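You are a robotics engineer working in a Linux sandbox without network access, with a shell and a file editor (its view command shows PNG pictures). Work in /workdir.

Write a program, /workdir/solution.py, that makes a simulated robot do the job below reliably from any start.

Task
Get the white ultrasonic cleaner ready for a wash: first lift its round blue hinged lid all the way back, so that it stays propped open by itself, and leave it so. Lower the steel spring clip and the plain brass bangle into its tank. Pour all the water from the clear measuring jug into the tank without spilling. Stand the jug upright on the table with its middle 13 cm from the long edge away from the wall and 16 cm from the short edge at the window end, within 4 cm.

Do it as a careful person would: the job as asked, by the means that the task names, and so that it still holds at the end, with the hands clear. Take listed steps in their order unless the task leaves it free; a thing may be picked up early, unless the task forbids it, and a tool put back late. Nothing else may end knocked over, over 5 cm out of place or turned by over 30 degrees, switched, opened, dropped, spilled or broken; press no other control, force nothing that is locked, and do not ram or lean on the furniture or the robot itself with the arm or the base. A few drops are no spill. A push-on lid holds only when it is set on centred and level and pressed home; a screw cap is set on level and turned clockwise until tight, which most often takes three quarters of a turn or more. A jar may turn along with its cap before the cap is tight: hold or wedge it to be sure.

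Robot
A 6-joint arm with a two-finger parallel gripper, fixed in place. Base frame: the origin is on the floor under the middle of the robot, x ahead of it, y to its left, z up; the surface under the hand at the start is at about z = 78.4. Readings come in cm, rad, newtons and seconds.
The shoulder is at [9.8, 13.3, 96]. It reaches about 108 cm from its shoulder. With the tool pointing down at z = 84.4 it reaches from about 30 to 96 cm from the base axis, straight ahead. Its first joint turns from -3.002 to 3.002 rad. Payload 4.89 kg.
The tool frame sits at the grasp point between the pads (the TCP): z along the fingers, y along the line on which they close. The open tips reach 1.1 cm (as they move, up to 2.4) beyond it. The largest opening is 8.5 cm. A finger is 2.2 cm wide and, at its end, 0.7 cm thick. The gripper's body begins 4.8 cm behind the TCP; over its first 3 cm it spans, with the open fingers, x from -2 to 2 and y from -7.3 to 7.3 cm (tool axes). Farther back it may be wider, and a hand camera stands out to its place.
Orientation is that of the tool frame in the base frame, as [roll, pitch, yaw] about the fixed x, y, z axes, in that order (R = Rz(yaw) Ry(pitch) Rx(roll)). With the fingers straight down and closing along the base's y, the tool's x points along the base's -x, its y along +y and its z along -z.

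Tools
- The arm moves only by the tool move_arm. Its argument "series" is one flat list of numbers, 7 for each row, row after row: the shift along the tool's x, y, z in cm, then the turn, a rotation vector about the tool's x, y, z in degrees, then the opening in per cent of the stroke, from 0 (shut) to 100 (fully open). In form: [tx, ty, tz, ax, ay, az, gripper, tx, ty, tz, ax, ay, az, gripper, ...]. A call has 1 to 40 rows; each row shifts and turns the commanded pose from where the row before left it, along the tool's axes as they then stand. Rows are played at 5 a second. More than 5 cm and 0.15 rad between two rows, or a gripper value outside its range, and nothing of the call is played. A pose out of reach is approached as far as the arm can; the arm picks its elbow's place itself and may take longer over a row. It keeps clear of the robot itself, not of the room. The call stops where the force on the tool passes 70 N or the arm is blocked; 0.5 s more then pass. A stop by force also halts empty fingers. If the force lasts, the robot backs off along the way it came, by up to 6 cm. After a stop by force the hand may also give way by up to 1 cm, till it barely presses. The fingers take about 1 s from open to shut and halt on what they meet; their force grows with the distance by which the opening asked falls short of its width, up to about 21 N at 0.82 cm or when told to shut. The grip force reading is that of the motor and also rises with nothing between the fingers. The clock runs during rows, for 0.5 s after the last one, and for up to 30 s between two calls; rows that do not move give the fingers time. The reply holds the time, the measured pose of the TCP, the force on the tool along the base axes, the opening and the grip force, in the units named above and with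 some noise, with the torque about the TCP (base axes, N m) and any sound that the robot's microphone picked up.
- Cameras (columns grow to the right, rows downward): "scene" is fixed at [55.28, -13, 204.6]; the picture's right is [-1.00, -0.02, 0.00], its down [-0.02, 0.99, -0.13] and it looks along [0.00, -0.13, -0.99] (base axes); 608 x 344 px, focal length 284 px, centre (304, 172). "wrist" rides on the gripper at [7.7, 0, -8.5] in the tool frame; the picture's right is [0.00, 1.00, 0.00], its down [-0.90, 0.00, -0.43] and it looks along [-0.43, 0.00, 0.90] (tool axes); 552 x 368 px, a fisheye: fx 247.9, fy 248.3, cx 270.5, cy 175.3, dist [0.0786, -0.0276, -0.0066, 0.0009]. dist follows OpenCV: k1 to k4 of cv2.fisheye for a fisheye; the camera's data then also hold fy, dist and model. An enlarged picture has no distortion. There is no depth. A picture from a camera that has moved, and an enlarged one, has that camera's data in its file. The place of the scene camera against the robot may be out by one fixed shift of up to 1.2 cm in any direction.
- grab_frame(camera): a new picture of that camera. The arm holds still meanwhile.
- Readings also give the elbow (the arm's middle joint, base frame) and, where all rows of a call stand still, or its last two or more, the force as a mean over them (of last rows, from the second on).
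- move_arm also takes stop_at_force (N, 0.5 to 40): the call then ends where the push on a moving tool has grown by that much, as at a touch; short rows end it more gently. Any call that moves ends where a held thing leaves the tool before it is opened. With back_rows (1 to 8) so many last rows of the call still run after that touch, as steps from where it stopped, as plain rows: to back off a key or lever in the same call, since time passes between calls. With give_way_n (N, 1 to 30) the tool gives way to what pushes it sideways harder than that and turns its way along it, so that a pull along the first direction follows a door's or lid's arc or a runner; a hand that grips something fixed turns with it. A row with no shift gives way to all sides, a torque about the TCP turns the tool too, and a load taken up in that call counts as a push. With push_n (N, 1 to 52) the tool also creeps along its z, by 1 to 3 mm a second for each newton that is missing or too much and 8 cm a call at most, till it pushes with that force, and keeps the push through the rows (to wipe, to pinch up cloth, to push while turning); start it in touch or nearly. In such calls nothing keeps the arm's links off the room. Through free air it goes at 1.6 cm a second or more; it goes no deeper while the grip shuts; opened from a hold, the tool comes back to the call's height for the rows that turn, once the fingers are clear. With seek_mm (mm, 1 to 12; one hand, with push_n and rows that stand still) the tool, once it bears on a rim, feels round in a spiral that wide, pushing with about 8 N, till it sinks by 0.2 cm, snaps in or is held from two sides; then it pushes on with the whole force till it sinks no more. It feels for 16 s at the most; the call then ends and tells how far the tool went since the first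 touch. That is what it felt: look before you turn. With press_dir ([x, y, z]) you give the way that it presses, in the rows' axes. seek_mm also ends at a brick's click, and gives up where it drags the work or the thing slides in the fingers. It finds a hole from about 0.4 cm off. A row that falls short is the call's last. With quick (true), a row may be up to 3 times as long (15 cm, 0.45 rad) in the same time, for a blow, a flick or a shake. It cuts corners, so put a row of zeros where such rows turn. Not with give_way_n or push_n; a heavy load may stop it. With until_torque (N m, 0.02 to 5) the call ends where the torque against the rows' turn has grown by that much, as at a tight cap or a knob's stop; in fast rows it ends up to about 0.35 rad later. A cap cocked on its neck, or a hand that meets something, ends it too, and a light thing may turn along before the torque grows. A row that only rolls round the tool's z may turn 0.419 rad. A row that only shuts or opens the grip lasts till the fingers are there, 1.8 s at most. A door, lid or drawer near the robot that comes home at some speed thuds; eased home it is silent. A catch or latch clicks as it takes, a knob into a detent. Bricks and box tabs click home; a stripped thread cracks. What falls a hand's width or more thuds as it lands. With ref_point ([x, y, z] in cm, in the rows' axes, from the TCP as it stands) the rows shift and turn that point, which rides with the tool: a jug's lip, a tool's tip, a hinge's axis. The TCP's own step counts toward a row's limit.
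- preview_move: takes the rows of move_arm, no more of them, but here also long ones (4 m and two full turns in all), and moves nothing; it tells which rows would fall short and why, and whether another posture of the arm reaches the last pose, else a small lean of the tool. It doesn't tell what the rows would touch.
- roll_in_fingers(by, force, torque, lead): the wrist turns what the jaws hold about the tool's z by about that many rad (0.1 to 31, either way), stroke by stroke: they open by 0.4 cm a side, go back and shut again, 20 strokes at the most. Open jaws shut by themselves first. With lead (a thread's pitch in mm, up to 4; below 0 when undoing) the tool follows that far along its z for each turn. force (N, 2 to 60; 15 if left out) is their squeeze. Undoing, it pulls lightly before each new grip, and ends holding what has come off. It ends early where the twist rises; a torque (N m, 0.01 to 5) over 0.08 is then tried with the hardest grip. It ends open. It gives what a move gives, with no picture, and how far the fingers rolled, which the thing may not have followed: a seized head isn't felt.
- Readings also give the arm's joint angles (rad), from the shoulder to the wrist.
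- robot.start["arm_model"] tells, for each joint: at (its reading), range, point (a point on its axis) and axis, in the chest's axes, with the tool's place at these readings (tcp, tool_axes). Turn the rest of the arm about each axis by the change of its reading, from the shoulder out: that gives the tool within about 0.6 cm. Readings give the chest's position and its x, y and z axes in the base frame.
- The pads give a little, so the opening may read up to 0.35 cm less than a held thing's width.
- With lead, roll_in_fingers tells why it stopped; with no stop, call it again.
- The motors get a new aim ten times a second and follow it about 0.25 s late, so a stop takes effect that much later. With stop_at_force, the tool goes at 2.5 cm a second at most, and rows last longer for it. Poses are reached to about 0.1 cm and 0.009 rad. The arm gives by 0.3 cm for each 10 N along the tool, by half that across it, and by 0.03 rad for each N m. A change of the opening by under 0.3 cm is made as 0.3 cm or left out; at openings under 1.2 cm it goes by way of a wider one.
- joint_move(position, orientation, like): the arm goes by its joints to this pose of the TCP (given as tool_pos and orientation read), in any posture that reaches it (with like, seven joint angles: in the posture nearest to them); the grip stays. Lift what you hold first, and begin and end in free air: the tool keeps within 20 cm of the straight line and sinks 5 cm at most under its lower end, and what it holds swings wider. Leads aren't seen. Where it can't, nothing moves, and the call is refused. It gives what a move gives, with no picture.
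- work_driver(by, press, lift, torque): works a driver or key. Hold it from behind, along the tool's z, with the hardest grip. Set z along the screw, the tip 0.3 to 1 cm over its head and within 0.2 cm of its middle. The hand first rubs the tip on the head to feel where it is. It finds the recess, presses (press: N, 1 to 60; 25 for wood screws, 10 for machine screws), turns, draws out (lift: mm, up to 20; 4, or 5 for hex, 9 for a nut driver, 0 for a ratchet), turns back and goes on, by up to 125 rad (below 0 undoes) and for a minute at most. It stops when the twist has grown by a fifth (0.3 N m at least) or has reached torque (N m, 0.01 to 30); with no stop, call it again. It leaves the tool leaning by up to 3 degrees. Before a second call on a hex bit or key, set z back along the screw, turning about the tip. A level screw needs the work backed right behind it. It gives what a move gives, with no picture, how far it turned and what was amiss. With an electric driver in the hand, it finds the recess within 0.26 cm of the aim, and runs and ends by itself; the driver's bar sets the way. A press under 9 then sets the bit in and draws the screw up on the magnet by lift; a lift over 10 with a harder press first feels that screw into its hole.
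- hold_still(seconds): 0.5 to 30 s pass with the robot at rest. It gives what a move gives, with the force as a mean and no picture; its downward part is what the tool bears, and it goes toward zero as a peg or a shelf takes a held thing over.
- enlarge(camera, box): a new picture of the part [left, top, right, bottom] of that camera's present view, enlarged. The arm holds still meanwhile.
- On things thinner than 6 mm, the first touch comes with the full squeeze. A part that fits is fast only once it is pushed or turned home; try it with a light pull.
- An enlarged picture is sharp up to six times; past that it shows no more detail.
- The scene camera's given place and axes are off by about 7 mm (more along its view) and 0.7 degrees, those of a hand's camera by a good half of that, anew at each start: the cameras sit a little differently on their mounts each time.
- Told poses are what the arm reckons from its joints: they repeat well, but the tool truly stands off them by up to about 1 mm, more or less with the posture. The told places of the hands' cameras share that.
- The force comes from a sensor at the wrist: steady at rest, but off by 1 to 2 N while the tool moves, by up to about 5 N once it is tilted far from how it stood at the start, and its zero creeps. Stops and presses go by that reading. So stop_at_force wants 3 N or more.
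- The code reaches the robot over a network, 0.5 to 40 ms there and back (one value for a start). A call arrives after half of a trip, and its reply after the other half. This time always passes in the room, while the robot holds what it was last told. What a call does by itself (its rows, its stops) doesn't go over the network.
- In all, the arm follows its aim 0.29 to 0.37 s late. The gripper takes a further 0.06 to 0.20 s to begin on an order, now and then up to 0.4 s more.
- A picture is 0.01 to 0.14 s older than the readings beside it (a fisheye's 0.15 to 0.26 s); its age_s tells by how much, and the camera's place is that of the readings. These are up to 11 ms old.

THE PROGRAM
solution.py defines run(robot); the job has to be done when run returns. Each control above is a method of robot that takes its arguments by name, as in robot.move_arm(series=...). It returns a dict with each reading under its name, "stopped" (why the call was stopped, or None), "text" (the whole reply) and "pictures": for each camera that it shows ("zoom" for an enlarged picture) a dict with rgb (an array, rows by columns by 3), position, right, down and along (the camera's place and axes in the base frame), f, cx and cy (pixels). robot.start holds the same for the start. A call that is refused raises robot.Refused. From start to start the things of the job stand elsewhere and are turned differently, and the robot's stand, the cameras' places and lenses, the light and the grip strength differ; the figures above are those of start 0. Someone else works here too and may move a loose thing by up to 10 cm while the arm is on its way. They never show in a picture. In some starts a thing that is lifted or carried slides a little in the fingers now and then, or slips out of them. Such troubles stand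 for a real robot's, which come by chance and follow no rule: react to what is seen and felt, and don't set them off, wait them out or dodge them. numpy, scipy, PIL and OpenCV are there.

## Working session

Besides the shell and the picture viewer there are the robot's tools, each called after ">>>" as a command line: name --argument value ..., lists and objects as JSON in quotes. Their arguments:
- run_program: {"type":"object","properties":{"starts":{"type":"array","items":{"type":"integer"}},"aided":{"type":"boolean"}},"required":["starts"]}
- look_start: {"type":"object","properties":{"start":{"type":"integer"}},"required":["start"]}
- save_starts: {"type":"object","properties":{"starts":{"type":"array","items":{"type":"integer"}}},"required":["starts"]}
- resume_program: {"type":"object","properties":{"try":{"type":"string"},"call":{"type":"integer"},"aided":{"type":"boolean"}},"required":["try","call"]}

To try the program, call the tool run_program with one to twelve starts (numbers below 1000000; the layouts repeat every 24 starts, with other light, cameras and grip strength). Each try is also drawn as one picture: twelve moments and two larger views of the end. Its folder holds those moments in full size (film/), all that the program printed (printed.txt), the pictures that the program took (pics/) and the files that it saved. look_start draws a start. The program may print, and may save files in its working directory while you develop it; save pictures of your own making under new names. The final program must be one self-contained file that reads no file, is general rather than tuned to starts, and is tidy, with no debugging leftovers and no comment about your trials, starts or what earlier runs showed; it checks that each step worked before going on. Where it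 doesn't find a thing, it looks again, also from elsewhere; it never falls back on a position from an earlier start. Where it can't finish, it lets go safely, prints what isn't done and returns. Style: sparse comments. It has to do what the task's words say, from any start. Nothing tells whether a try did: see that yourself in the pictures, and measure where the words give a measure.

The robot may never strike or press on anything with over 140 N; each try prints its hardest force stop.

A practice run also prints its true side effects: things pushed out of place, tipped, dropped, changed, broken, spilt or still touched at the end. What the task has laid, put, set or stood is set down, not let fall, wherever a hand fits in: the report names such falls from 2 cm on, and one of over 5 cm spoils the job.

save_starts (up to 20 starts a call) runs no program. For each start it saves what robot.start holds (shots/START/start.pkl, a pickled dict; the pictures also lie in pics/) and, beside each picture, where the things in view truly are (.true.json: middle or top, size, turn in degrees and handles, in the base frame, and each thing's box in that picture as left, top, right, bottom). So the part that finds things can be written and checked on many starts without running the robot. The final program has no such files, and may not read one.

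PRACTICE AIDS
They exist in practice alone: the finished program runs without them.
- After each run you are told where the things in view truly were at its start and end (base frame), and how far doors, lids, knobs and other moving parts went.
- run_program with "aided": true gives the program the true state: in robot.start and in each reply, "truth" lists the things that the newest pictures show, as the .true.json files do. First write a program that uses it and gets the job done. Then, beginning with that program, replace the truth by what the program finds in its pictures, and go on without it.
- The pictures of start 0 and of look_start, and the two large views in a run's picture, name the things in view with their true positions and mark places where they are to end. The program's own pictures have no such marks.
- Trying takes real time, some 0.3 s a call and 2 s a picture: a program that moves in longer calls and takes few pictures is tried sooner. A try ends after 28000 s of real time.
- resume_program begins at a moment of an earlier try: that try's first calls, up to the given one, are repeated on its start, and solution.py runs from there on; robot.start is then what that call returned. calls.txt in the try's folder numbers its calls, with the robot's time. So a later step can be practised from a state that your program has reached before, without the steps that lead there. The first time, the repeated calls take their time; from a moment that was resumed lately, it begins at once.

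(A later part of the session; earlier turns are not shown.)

View /workdir/pics/sheet0.png

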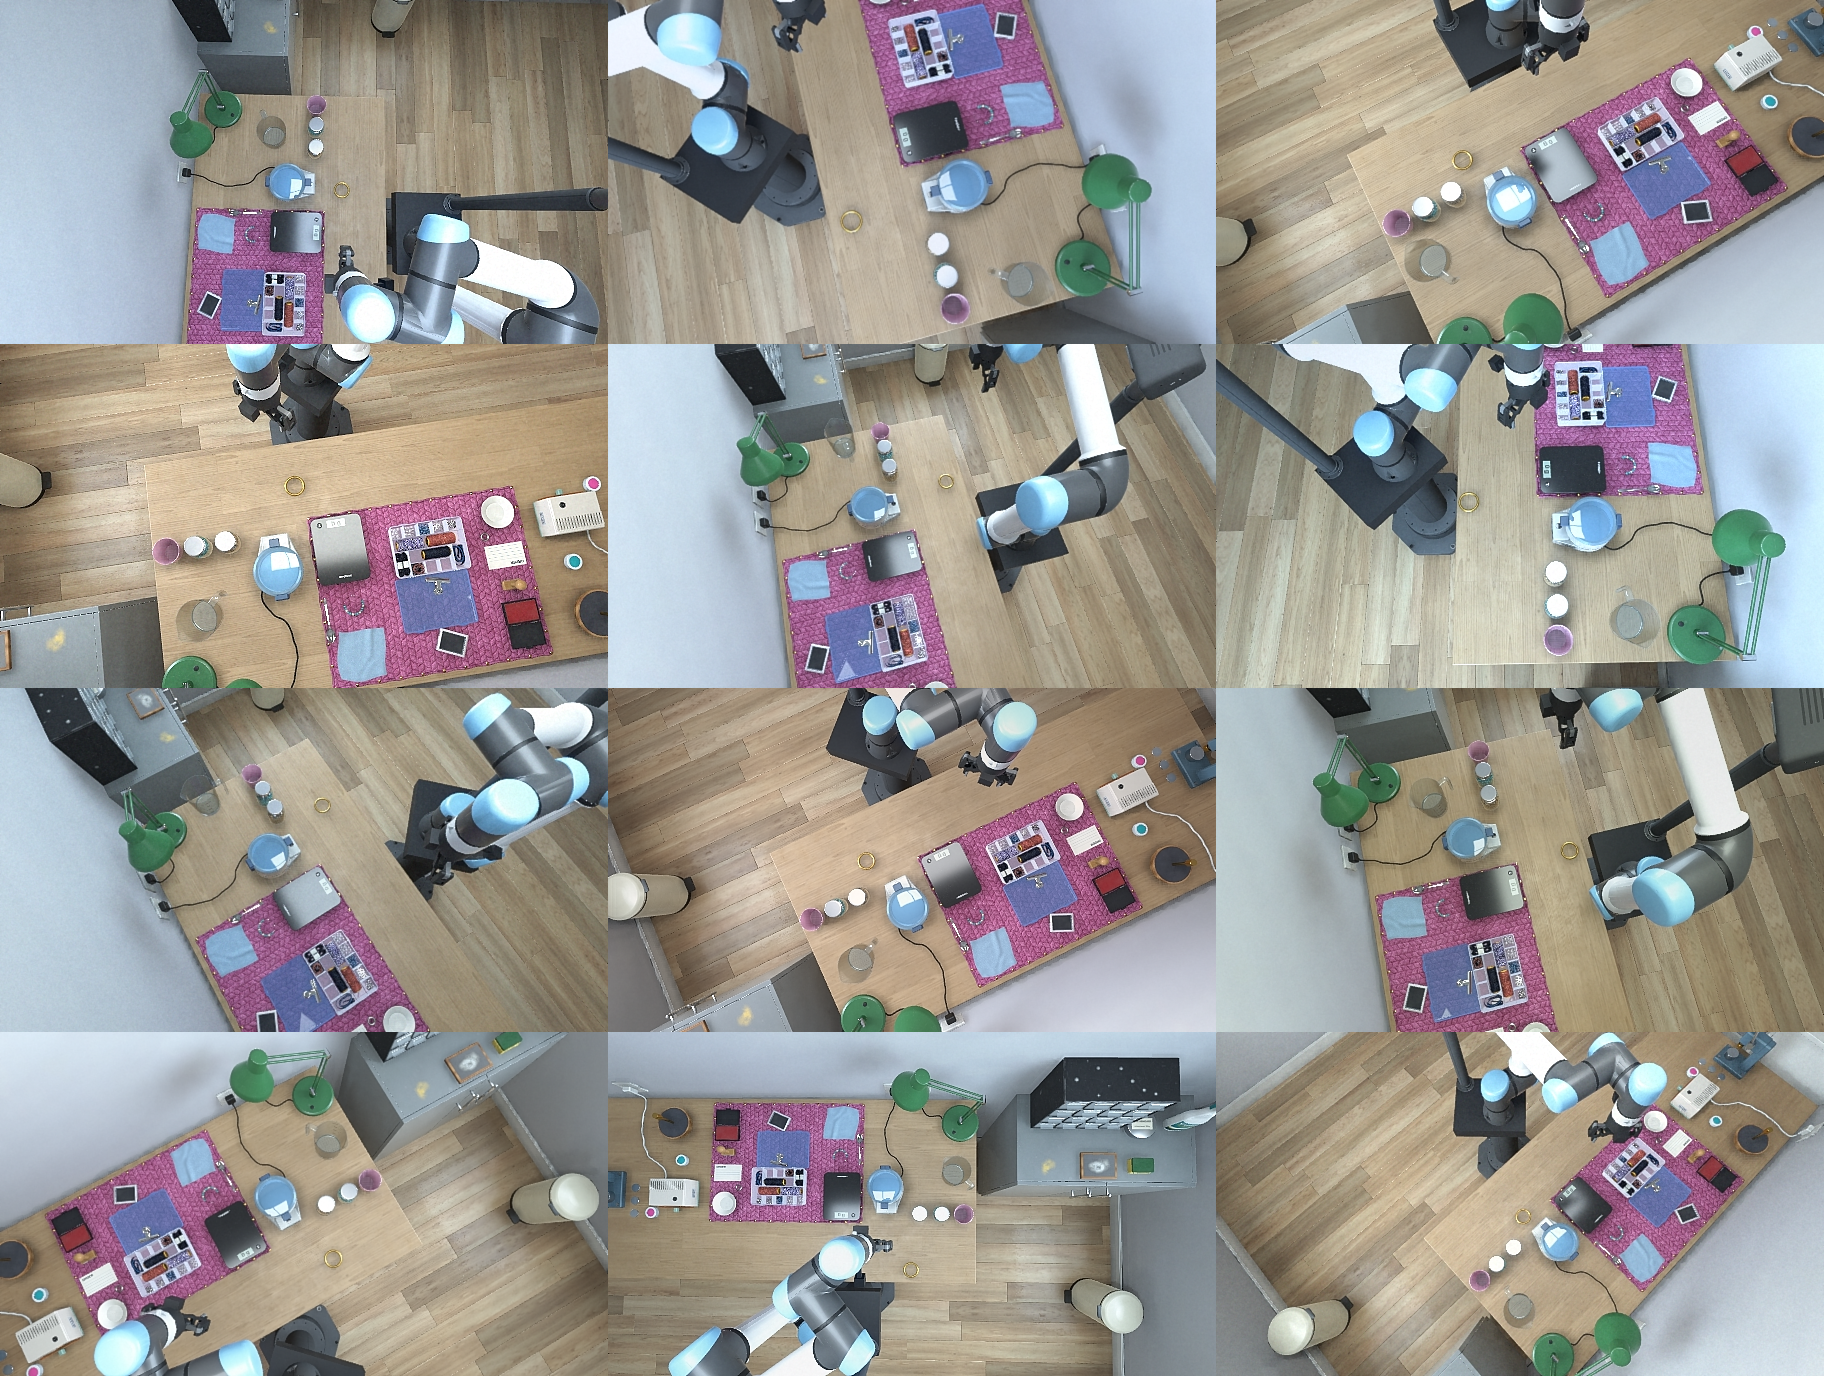

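```bash
mkdir -p /workdir/dev; cd /workdir; cat > dev/base.py <<'E'
import numpy as np, cv2, pickle, json
from scipy.spatial.transform import Rotation as Rot
def unit(v):
    v=np.asarray(v,float); return v/np.linalg.norm(v)
def frame(z,x):
    z=unit(z); x=np.asarray(x,float); x=unit(x-z*(x@z)); return np.column_stack([x,np.cross(z,x),z])
def rot(ax,deg): return Rot.from_rotvec(unit(ax)*np.radians(deg)).as_matrix()
DOWN=np.array([0,0,-1.]); UP=-DOWN
class Arm:
    def __init__(s,robot):
        s.r=robot; s.grip=100.; s.take(robot.start); s.n=0
    def take(s,rep):
        s.rep=rep
        if 'tool_pos' in rep:
            s.p=np.array(rep['tool_pos'],float); s.R=Rot.from_euler('xyz',rep['orientation']).as_matrix()
        return rep
    def rows(s,poses,step=4.5,turn=0.14):
        out=[]; p,R=s.p,s.R
        for q,S,g in poses:
            q=np.asarray(q,float)
            w=Rot.from_matrix(R.T@S).as_rotvec()
            n=int(max(1,np.ceil(np.linalg.norm(q-p)/step),np.ceil(np.linalg.norm(w)/turn)))
            dR=Rot.from_rotvec(w/n).as_matrix(); d=(q-p)/n
            for i in range(n):
                out.append([*(R.T@d),*np.degrees(w/n),g]); R=R@dR
            p,R=q,S
        return out
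    def play(s,rows,**kw):
        for i in range(0,len(rows),40):
            rep=s.take(s.r.move_arm(series=[float(x) for r in rows[i:i+40] for x in r],**kw))
            if rep['stopped']: print('STOP',rep['stopped']); break
        return rep
    def go(s,p,R=None,g=None,step=4.5,turn=0.14,**kw):
        if R is None: R=s.R
        if g is not None: s.grip=g
        rep=s.play(s.rows([(p,R,s.grip)],step,turn),**kw)
        s.show(p)
        return rep
    def show(s,p=None):
        r=s.rep
        print('t',r['t'],'p',r['tool_pos'],'err',None if p is None else np.round(s.p-p,2),'F',r['ft_force'],'T',r['torque'],'op',r['opening'],r['grip_force'],'q',r['joint angles'])
    def setgrip(s,g,n=1):
        s.grip=g; r=s.play([[0,0,0,0,0,0,g]]*n); s.show(); return r
    def pic(s,cam='wrist',name=None):
        rep=s.r.grab_frame(camera=cam); p=rep['pictures'][cam]
        if name: pickle.dump(rep,open(name+'.pkl','wb'))
        return p
    def zoom(s,cam,box,name=None):
        rep=s.r.enlarge(camera=cam,box=[int(b) for b in box]); p=rep['pictures']['zoom']
        if name: pickle.dump(rep,open(name+'.pkl','wb'))
        return p
CAMP=np.array([7.7,0,-8.5]); CAMA=unit([-0.431,0,0.9023])
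def view_pose(target,look,dist,xdir):
    """tool pose so that the wrist camera looks along `look` at target; tool x roughly xdir"""
    C=frame(look,xdir); T=frame(CAMA,[1,0,0]); R=C@T.T
    return np.asarray(target)-unit(look)*dist-R@CAMP,R
def project(c,P):
    d=np.atleast_2d(P)-c['position']; x,y,z=d@c['right'],d@c['down'],d@c['along']
    if c.get('model')=='fisheye':
        r=np.hypot(x,y)+1e-9; th=np.arctan2(r,z); k=c['dist']
        td=th*(1+k[0]*th**2+k[1]*th**4+k[2]*th**6+k[3]*th**8)
        return np.stack([c['cx']+c['f']*td*x/r,c['cy']+c['fy']*td*y/r],-1)
    return np.stack([c['cx']+c['f']*x/z,c['cy']+c.get('fy',c['f'])*y/z],-1)
E
cat > dev/e1.py <<'E'
def run(robot):
    a=Arm(robot)
    print(robot.start.get('truth'))
    def shot(t,look,dist,xd,half,name):
        p,R=view_pose(t,look,dist,xd)
        a.go(p,R)
        print(a.rep['text'], list(a.rep.keys()), a.rep['pictures'].keys())
        c=a.pic('wrist',name)
        u,v=project(c,t)[0]; h=half/dist*248
        z=a.zoom('wrist',[u-h*1.5,v-h,u+h*1.5,v+h],name+'z')
        print({k:(v if k!='rgb' else v.shape) for k,v in z.items()})
    z=a.zoom('scene',[240,100,360,210],'s1'); print({k:(v if k!='rgb' else v.shape) for k,v in z.items()})
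    shot([75.5,26.3,78.8],[0.43,0,-0.9],24,[-1,0,0],5,'clip1')
    shot([75.5,26.3,78.8],[0,0,-1],24,[-1,0,0],5,'clip2')
    a.go([50,0,112],frame(DOWN,[-1,0,0]))
    shot([60,-24,87],[0.6,0,-0.8],30,[-1,0,0],10,'cl1')
    shot([60,-24,87],[0.,0,-1],32,[-1,0,0],10,'cl2')
    shot([70.5,-45.7,86],[0,0,-1],34,[-1,0,0],10,'jug1')
    shot([70.5,-45.7,86],[0.65,0,-0.75],36,[-1,0,0],10,'jug2')
    shot([39.5,-21.9,78.4],[0.43,0,-0.9],32,[-1,0,0],5,'b1')
E
cat dev/base.py dev/e1.py > solution.py
```

```text
(no output)
```

>>> run_program --starts '[0]' --aided true

```text
start 0: the program ran to its end; ended at 17 s after 23 calls; force stops 0; side effects: bath lid was not taken as far as it goes; picture: runs/004_start0/film.png
truly, at the start (base frame, cm): lid of the ultrasonic cleaner middle [62.9, -24.0, 89.0], turned to -0.0 degrees (shut 0.0, open 102.0); ultrasonic cleaner middle [61.6, -24.0, 83.3], turned -90.0 degrees; brass bangle middle [39.5, -21.9, 78.4], turned 150.0 degrees; water jug middle [70.5, -45.7, 85.2], turned -63.0 degrees; work table middle [62.5, 25.0, 39.0], turned -90.0 degrees
truly, at the end (base frame, cm): lid of the ultrasonic cleaner middle [62.9, -24.0, 89.0], turned to -0.0 degrees (shut 0.0, open 102.0); ultrasonic cleaner middle [61.6, -24.0, 83.3], turned -90.0 degrees; brass bangle middle [39.5, -21.9, 78.4], turned 150.0 degrees; water jug middle [70.5, -45.7, 85.2], turned -63.0 degrees; work table middle [62.5, 25.0, 39.0], turned -90.0 degrees; start key of the ultrasonic cleaner middle [53.3, -24.0, 83.1], slid to -0.0 (shut 0.0, open 0.2); lid middle [51.5, -39.0, 87.4], turned -90.0 degrees; bead scale tare button middle [50.4, -9.0, 80.3], slid to -0.0 (shut 0.0, open 0.2); jar of wooden beads middle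 [51.5, -39.0, 82.9], turned -90.0 degrees; lid middle [51.5, -48.5, 87.4], turned -90.0 degrees; jar of turquoise glass beads middle [51.5, -48.5, 82.9], turned -90.0 degrees; bead scale middle [59.0, -3.5, 79.3], turned -90.0 degrees; weighing cup middle [51.5, -58.0, 81.8], turned -90.0 degrees
truly, parts that move: lid of the ultrasonic cleaner turns from 0 (shut) to 102 (open) degrees: -0 at the start, -0 to -0 on the way, -0 at the end; jaw of the spring clip turns from 0 (shut) to 32 (open) degrees: -0 at the start, -0 to -0 on the way, -0 at the end; bead scale tare button slides from 0 (shut) to 2 (open) mm: -0 at the start, -0 to -0 on the way, -0 at the end; start key of the ultrasonic cleaner slides from 0 (shut) to 2 (open) mm: -0 at the start, -0 to -0 on the way, -0 at the end; desk lamp switch slides from 0 (shut) to 2 (open) mm: -0 at the start, -0 to -0 on the way, -0 at the end
 can', "joints allow a turn about the tool's z of", 'chest position', 'chest axes', 'truth', 'pictures'] dict_keys([])
{'position': array([ 66.26, -37.2 , 119.49]), 'right': array([-0.0014,  1.    , -0.0013]), 'down': array([1.    , 0.0014, 0.0043]), 'along': array([ 0.0043, -0.0013, -1.    ]), 'f': 527.1, 'cx': 445.1, 'cy': 198.7, 'age_s': 0.254, 'rgb': (552, 552, 3)}
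t 14.7 p [56.6, -45.67, 107.11] err [-0.    0.03  0.06] F [0.0, -0.2, 0.3] T [0.03, 0.02, 0.0] op 8.51 0.1 q [-1.014, 0.326, 0.0, 1.433, 1.908, 1.346, -1.0]
t: 14.7
tool_pos: [56.6, -45.67, 107.11]
orientation: [-3.136, 0.269, -3.138]
ft_force: [0.0, -0.2, 0.3]
torque: [0.03, 0.02, 0.0]
opening: 8.51
grip_force: 0.1
joint angles: [-1.014, 0.326, 0.0, 1.433, 1.908, 1.346, -1.0]
elbow: [13.81, -11.19, 136.29]
joints allow a turn about the tool's z of: [4.014, -1.92]
chest position: [-0.01, -0.02, 96.0]
chest axes: [[1.0, -0.0001, 0.0], [0.0001, 1.0, 0.0001], [0.0, -0.0001, 1.0]] ['stopped', 'text', 't', 'tool_pos', 'orientation', 'ft_force', 'torque', 'opening', 'grip_force', 'joint angles', 'elbow', "joints allow a turn about the tool's z of", 'chest position', 'chest axes', 'truth', 'pictures'] dict_keys([])
{'position': array([ 46.99, -45.63, 113.19]), 'right': array([-0.003 ,  1.    , -0.0059]), 'down': array([0.7554, 0.0061, 0.6553]), 'along': array([ 0.6553, -0.0025, -0.7554]), 'f': 620.3, 'cx': 277.4, 'cy': 278.1, 'age_s': 0.233, 'rgb': (552, 552, 3)}
t 17.2 p [33.41, -21.88, 98.81] err [0.   0.02 0.04] F [0.9, -0.1, -0.2] T [0.02, 0.12, 0.0] op 8.51 0.1 q [-1.066, -0.349, 0.0, 2.255, 1.904, 1.569, -1.07]
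t: 17.2
tool_pos: [33.41, -21.88, 98.81]
orientation: [3.14, 0.0, -3.138]
ft_force: [0.9, -0.1, -0.2]
torque: [0.02, 0.12, 0.0]
opening: 8.51
grip_force: 0.1
joint angles: [-1.066, -0.349, 0.0, 2.255, 1.904, 1.569, -1.07]
elbow: [-0.4, 13.09, 135.9]
joints allow a turn about the tool's z of: [4.014, -1.92]
chest position: [-0.0, -0.02, 96.0]
chest axes: [[1.0, 0.0, 0.0], [0.0, 1.0, 0.0], [0.0, 0.0, 1.0]] ['stopped', 'text', 't', 'tool_pos', 'orientation', 'ft_force', 'torque', 'opening', 'grip_force', 'joint angles', 'elbow', "joints allow a turn about the tool's z of", 'chest position', 'chest axes', 'truth', 'pictures'] dict_keys([])
{'position': array([ 25.78, -21.89, 107.24]), 'right': array([-0.0036,  1.    ,  0.0011]), 'down': array([0.9023, 0.0028, 0.431 ]), 'along': array([ 0.431 ,  0.0025, -0.9023]), 'f': 1154.8, 'cx': 283.4, 'cy': 279.9, 'age_s': 0.252, 'rgb': (552, 552, 3)}
```

```bash
cd /workdir; ls -R runs/004_start0; cat runs/004_start0/calls.txt; grep -E "^t |STOP" runs/004_start0/printed.txt; cat > dev/sheet.py <<'E'
import sys
from PIL import Image, ImageDraw
out=sys.argv[1]; cols=int(sys.argv[2]); fs=sys.argv[3:]
ims=[Image.open(f).convert('RGB') for f in fs]
w=max(i.width for i in ims); h=max(i.height for i in ims)
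W=Image.new('RGB',(w*cols,h*((len(ims)+cols-1)//cols)))
for k,im in enumerate(ims):
    W.paste(im,(w*(k%cols),h*(k//cols))); ImageDraw.Draw(W).text((w*(k%cols)+3,h*(k//cols)+3),fs[k][-32:],fill=(255,255,0))
if W.width>2000: W=W.resize((2000,W.height*2000//W.width),Image.LANCZOS)
W.save(out)
E
python3 dev/sheet.py pics/a.png 3 runs/004_start0/pics/*zoom*.png
```

```text
runs/004_start0:
b1.pkl
b1z.pkl
calls.txt
cl1.pkl
cl1z.pkl
cl2.pkl
cl2z.pkl
clip1.pkl
clip1z.pkl
clip2.pkl
clip2z.pkl
film
film.png
jug1.pkl
jug1z.pkl
jug2.pkl
jug2z.pkl
pics
printed.txt
s1.pkl
solution.py

runs/004_start0/film:
00_0s.png
01_0s.png
02_7s.png
03_7s.png
04_7s.png
05_7s.png
06_13s.png
07_13s.png
08_13s.png
09_13s.png
10_17s.png
11_17s.png

runs/004_start0/pics:
000_scene.json
000_scene.png
000_wrist.json
000_wrist.png
001_zoom.json
001_zoom.png
003_wrist.json
003_wrist.png
004_zoom.json
004_zoom.png
006_wrist.json
006_wrist.png
007_zoom.json
007_zoom.png
011_wrist.json
011_wrist.png
012_zoom.json
012_zoom.png
014_wrist.json
014_wrist.png
015_zoom.json
015_zoom.png
018_wrist.json
018_wrist.png
019_zoom.json
019_zoom.png
021_wrist.json
021_wrist.png
022_zoom.json
022_zoom.png
024_wrist.json
024_wrist.png
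025_zoom.json
025_zoom.png
1 0.0 s enlarge
2 3.1 s move_arm
3 3.1 s grab_frame
4 3.1 s enlarge
5 4.6 s move_arm
6 4.6 s grab_frame
7 4.6 s enlarge
8 7.3 s move_arm
9 9.3 s move_arm
10 9.3 s grab_frame
11 9.3 s enlarge
12 11.1 s move_arm
13 11.1 s grab_frame
14 11.2 s enlarge
15 12.7 s move_arm
16 12.7 s grab_frame
17 12.7 s enlarge
18 14.7 s move_arm
19 14.7 s grab_frame
20 14.8 s enlarge
21 17.2 s move_arm
22 17.2 s grab_frame
23 17.2 s enlarge
t 3.1 p [72.85, 26.35, 91.96] err [-0.    0.05  0.  ] F [-0.1, -0.1, 0.0] T [0.03, -0.04, 0.0] op 8.51 0.0 q [0.188, 0.609, 0.0, 1.346, 1.951, 1.574, 0.188]
t 4.6 p [78.77, 26.25, 91.82] err [-0.01 -0.05  0.01] F [0.4, 0.7, 0.0] T [-0.1, 0.06, 0.05] op 8.51 0.1 q [0.152, 1.1, 0.0, 0.403, 1.068, 1.504, 0.134]
t 7.3 p [49.99, 0.02, 112.13] err [-0.01  0.02  0.13] F [0.1, -0.3, 0.1] T [0.03, 0.03, -0.01] op 8.51 0.1 q [-0.307, -0.169, 0.0, 1.778, 1.606, 1.573, -0.307]
t 9.3 p [51.3, -24.02, 104.2] err [ 0.08 -0.02  0.02] F [0.0, -0.1, 0.2] T [0.01, 0.0, 0.02] op 8.51 0.1 q [-0.822, -0.049, 0.0, 1.927, 2.012, 1.428, -0.812]
t 11.1 p [63.33, -23.91, 108.04] err [0.05 0.09 0.03] F [-0.5, 0.8, 0.1] T [-0.11, -0.05, 0.05] op 8.51 0.0 q [-0.527, 0.552, 0.0, 0.983, 1.14, 1.789, -0.483]
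t 12.7 p [69.59, -37.23, 108.58] err [-4.19  8.47 -0.43] F [-0.3, 0.0, -0.4] T [0.0, 0.01, 0.01] op 8.51 0.1 q [-0.628, 1.077, 0.0, 0.021, 0.733, 1.826, -0.583]
t 14.7 p [56.6, -45.67, 107.11] err [-0.    0.03  0.06] F [0.0, -0.2, 0.3] T [0.03, 0.02, 0.0] op 8.51 0.1 q [-1.014, 0.326, 0.0, 1.433, 1.908, 1.346, -1.0]
t 17.2 p [33.41, -21.88, 98.81] err [0.   0.02 0.04] F [0.9, -0.1, -0.2] T [0.02, 0.12, 0.0] op 8.51 0.1 q [-1.066, -0.349, 0.0, 2.255, 1.904, 1.569, -1.07]
```

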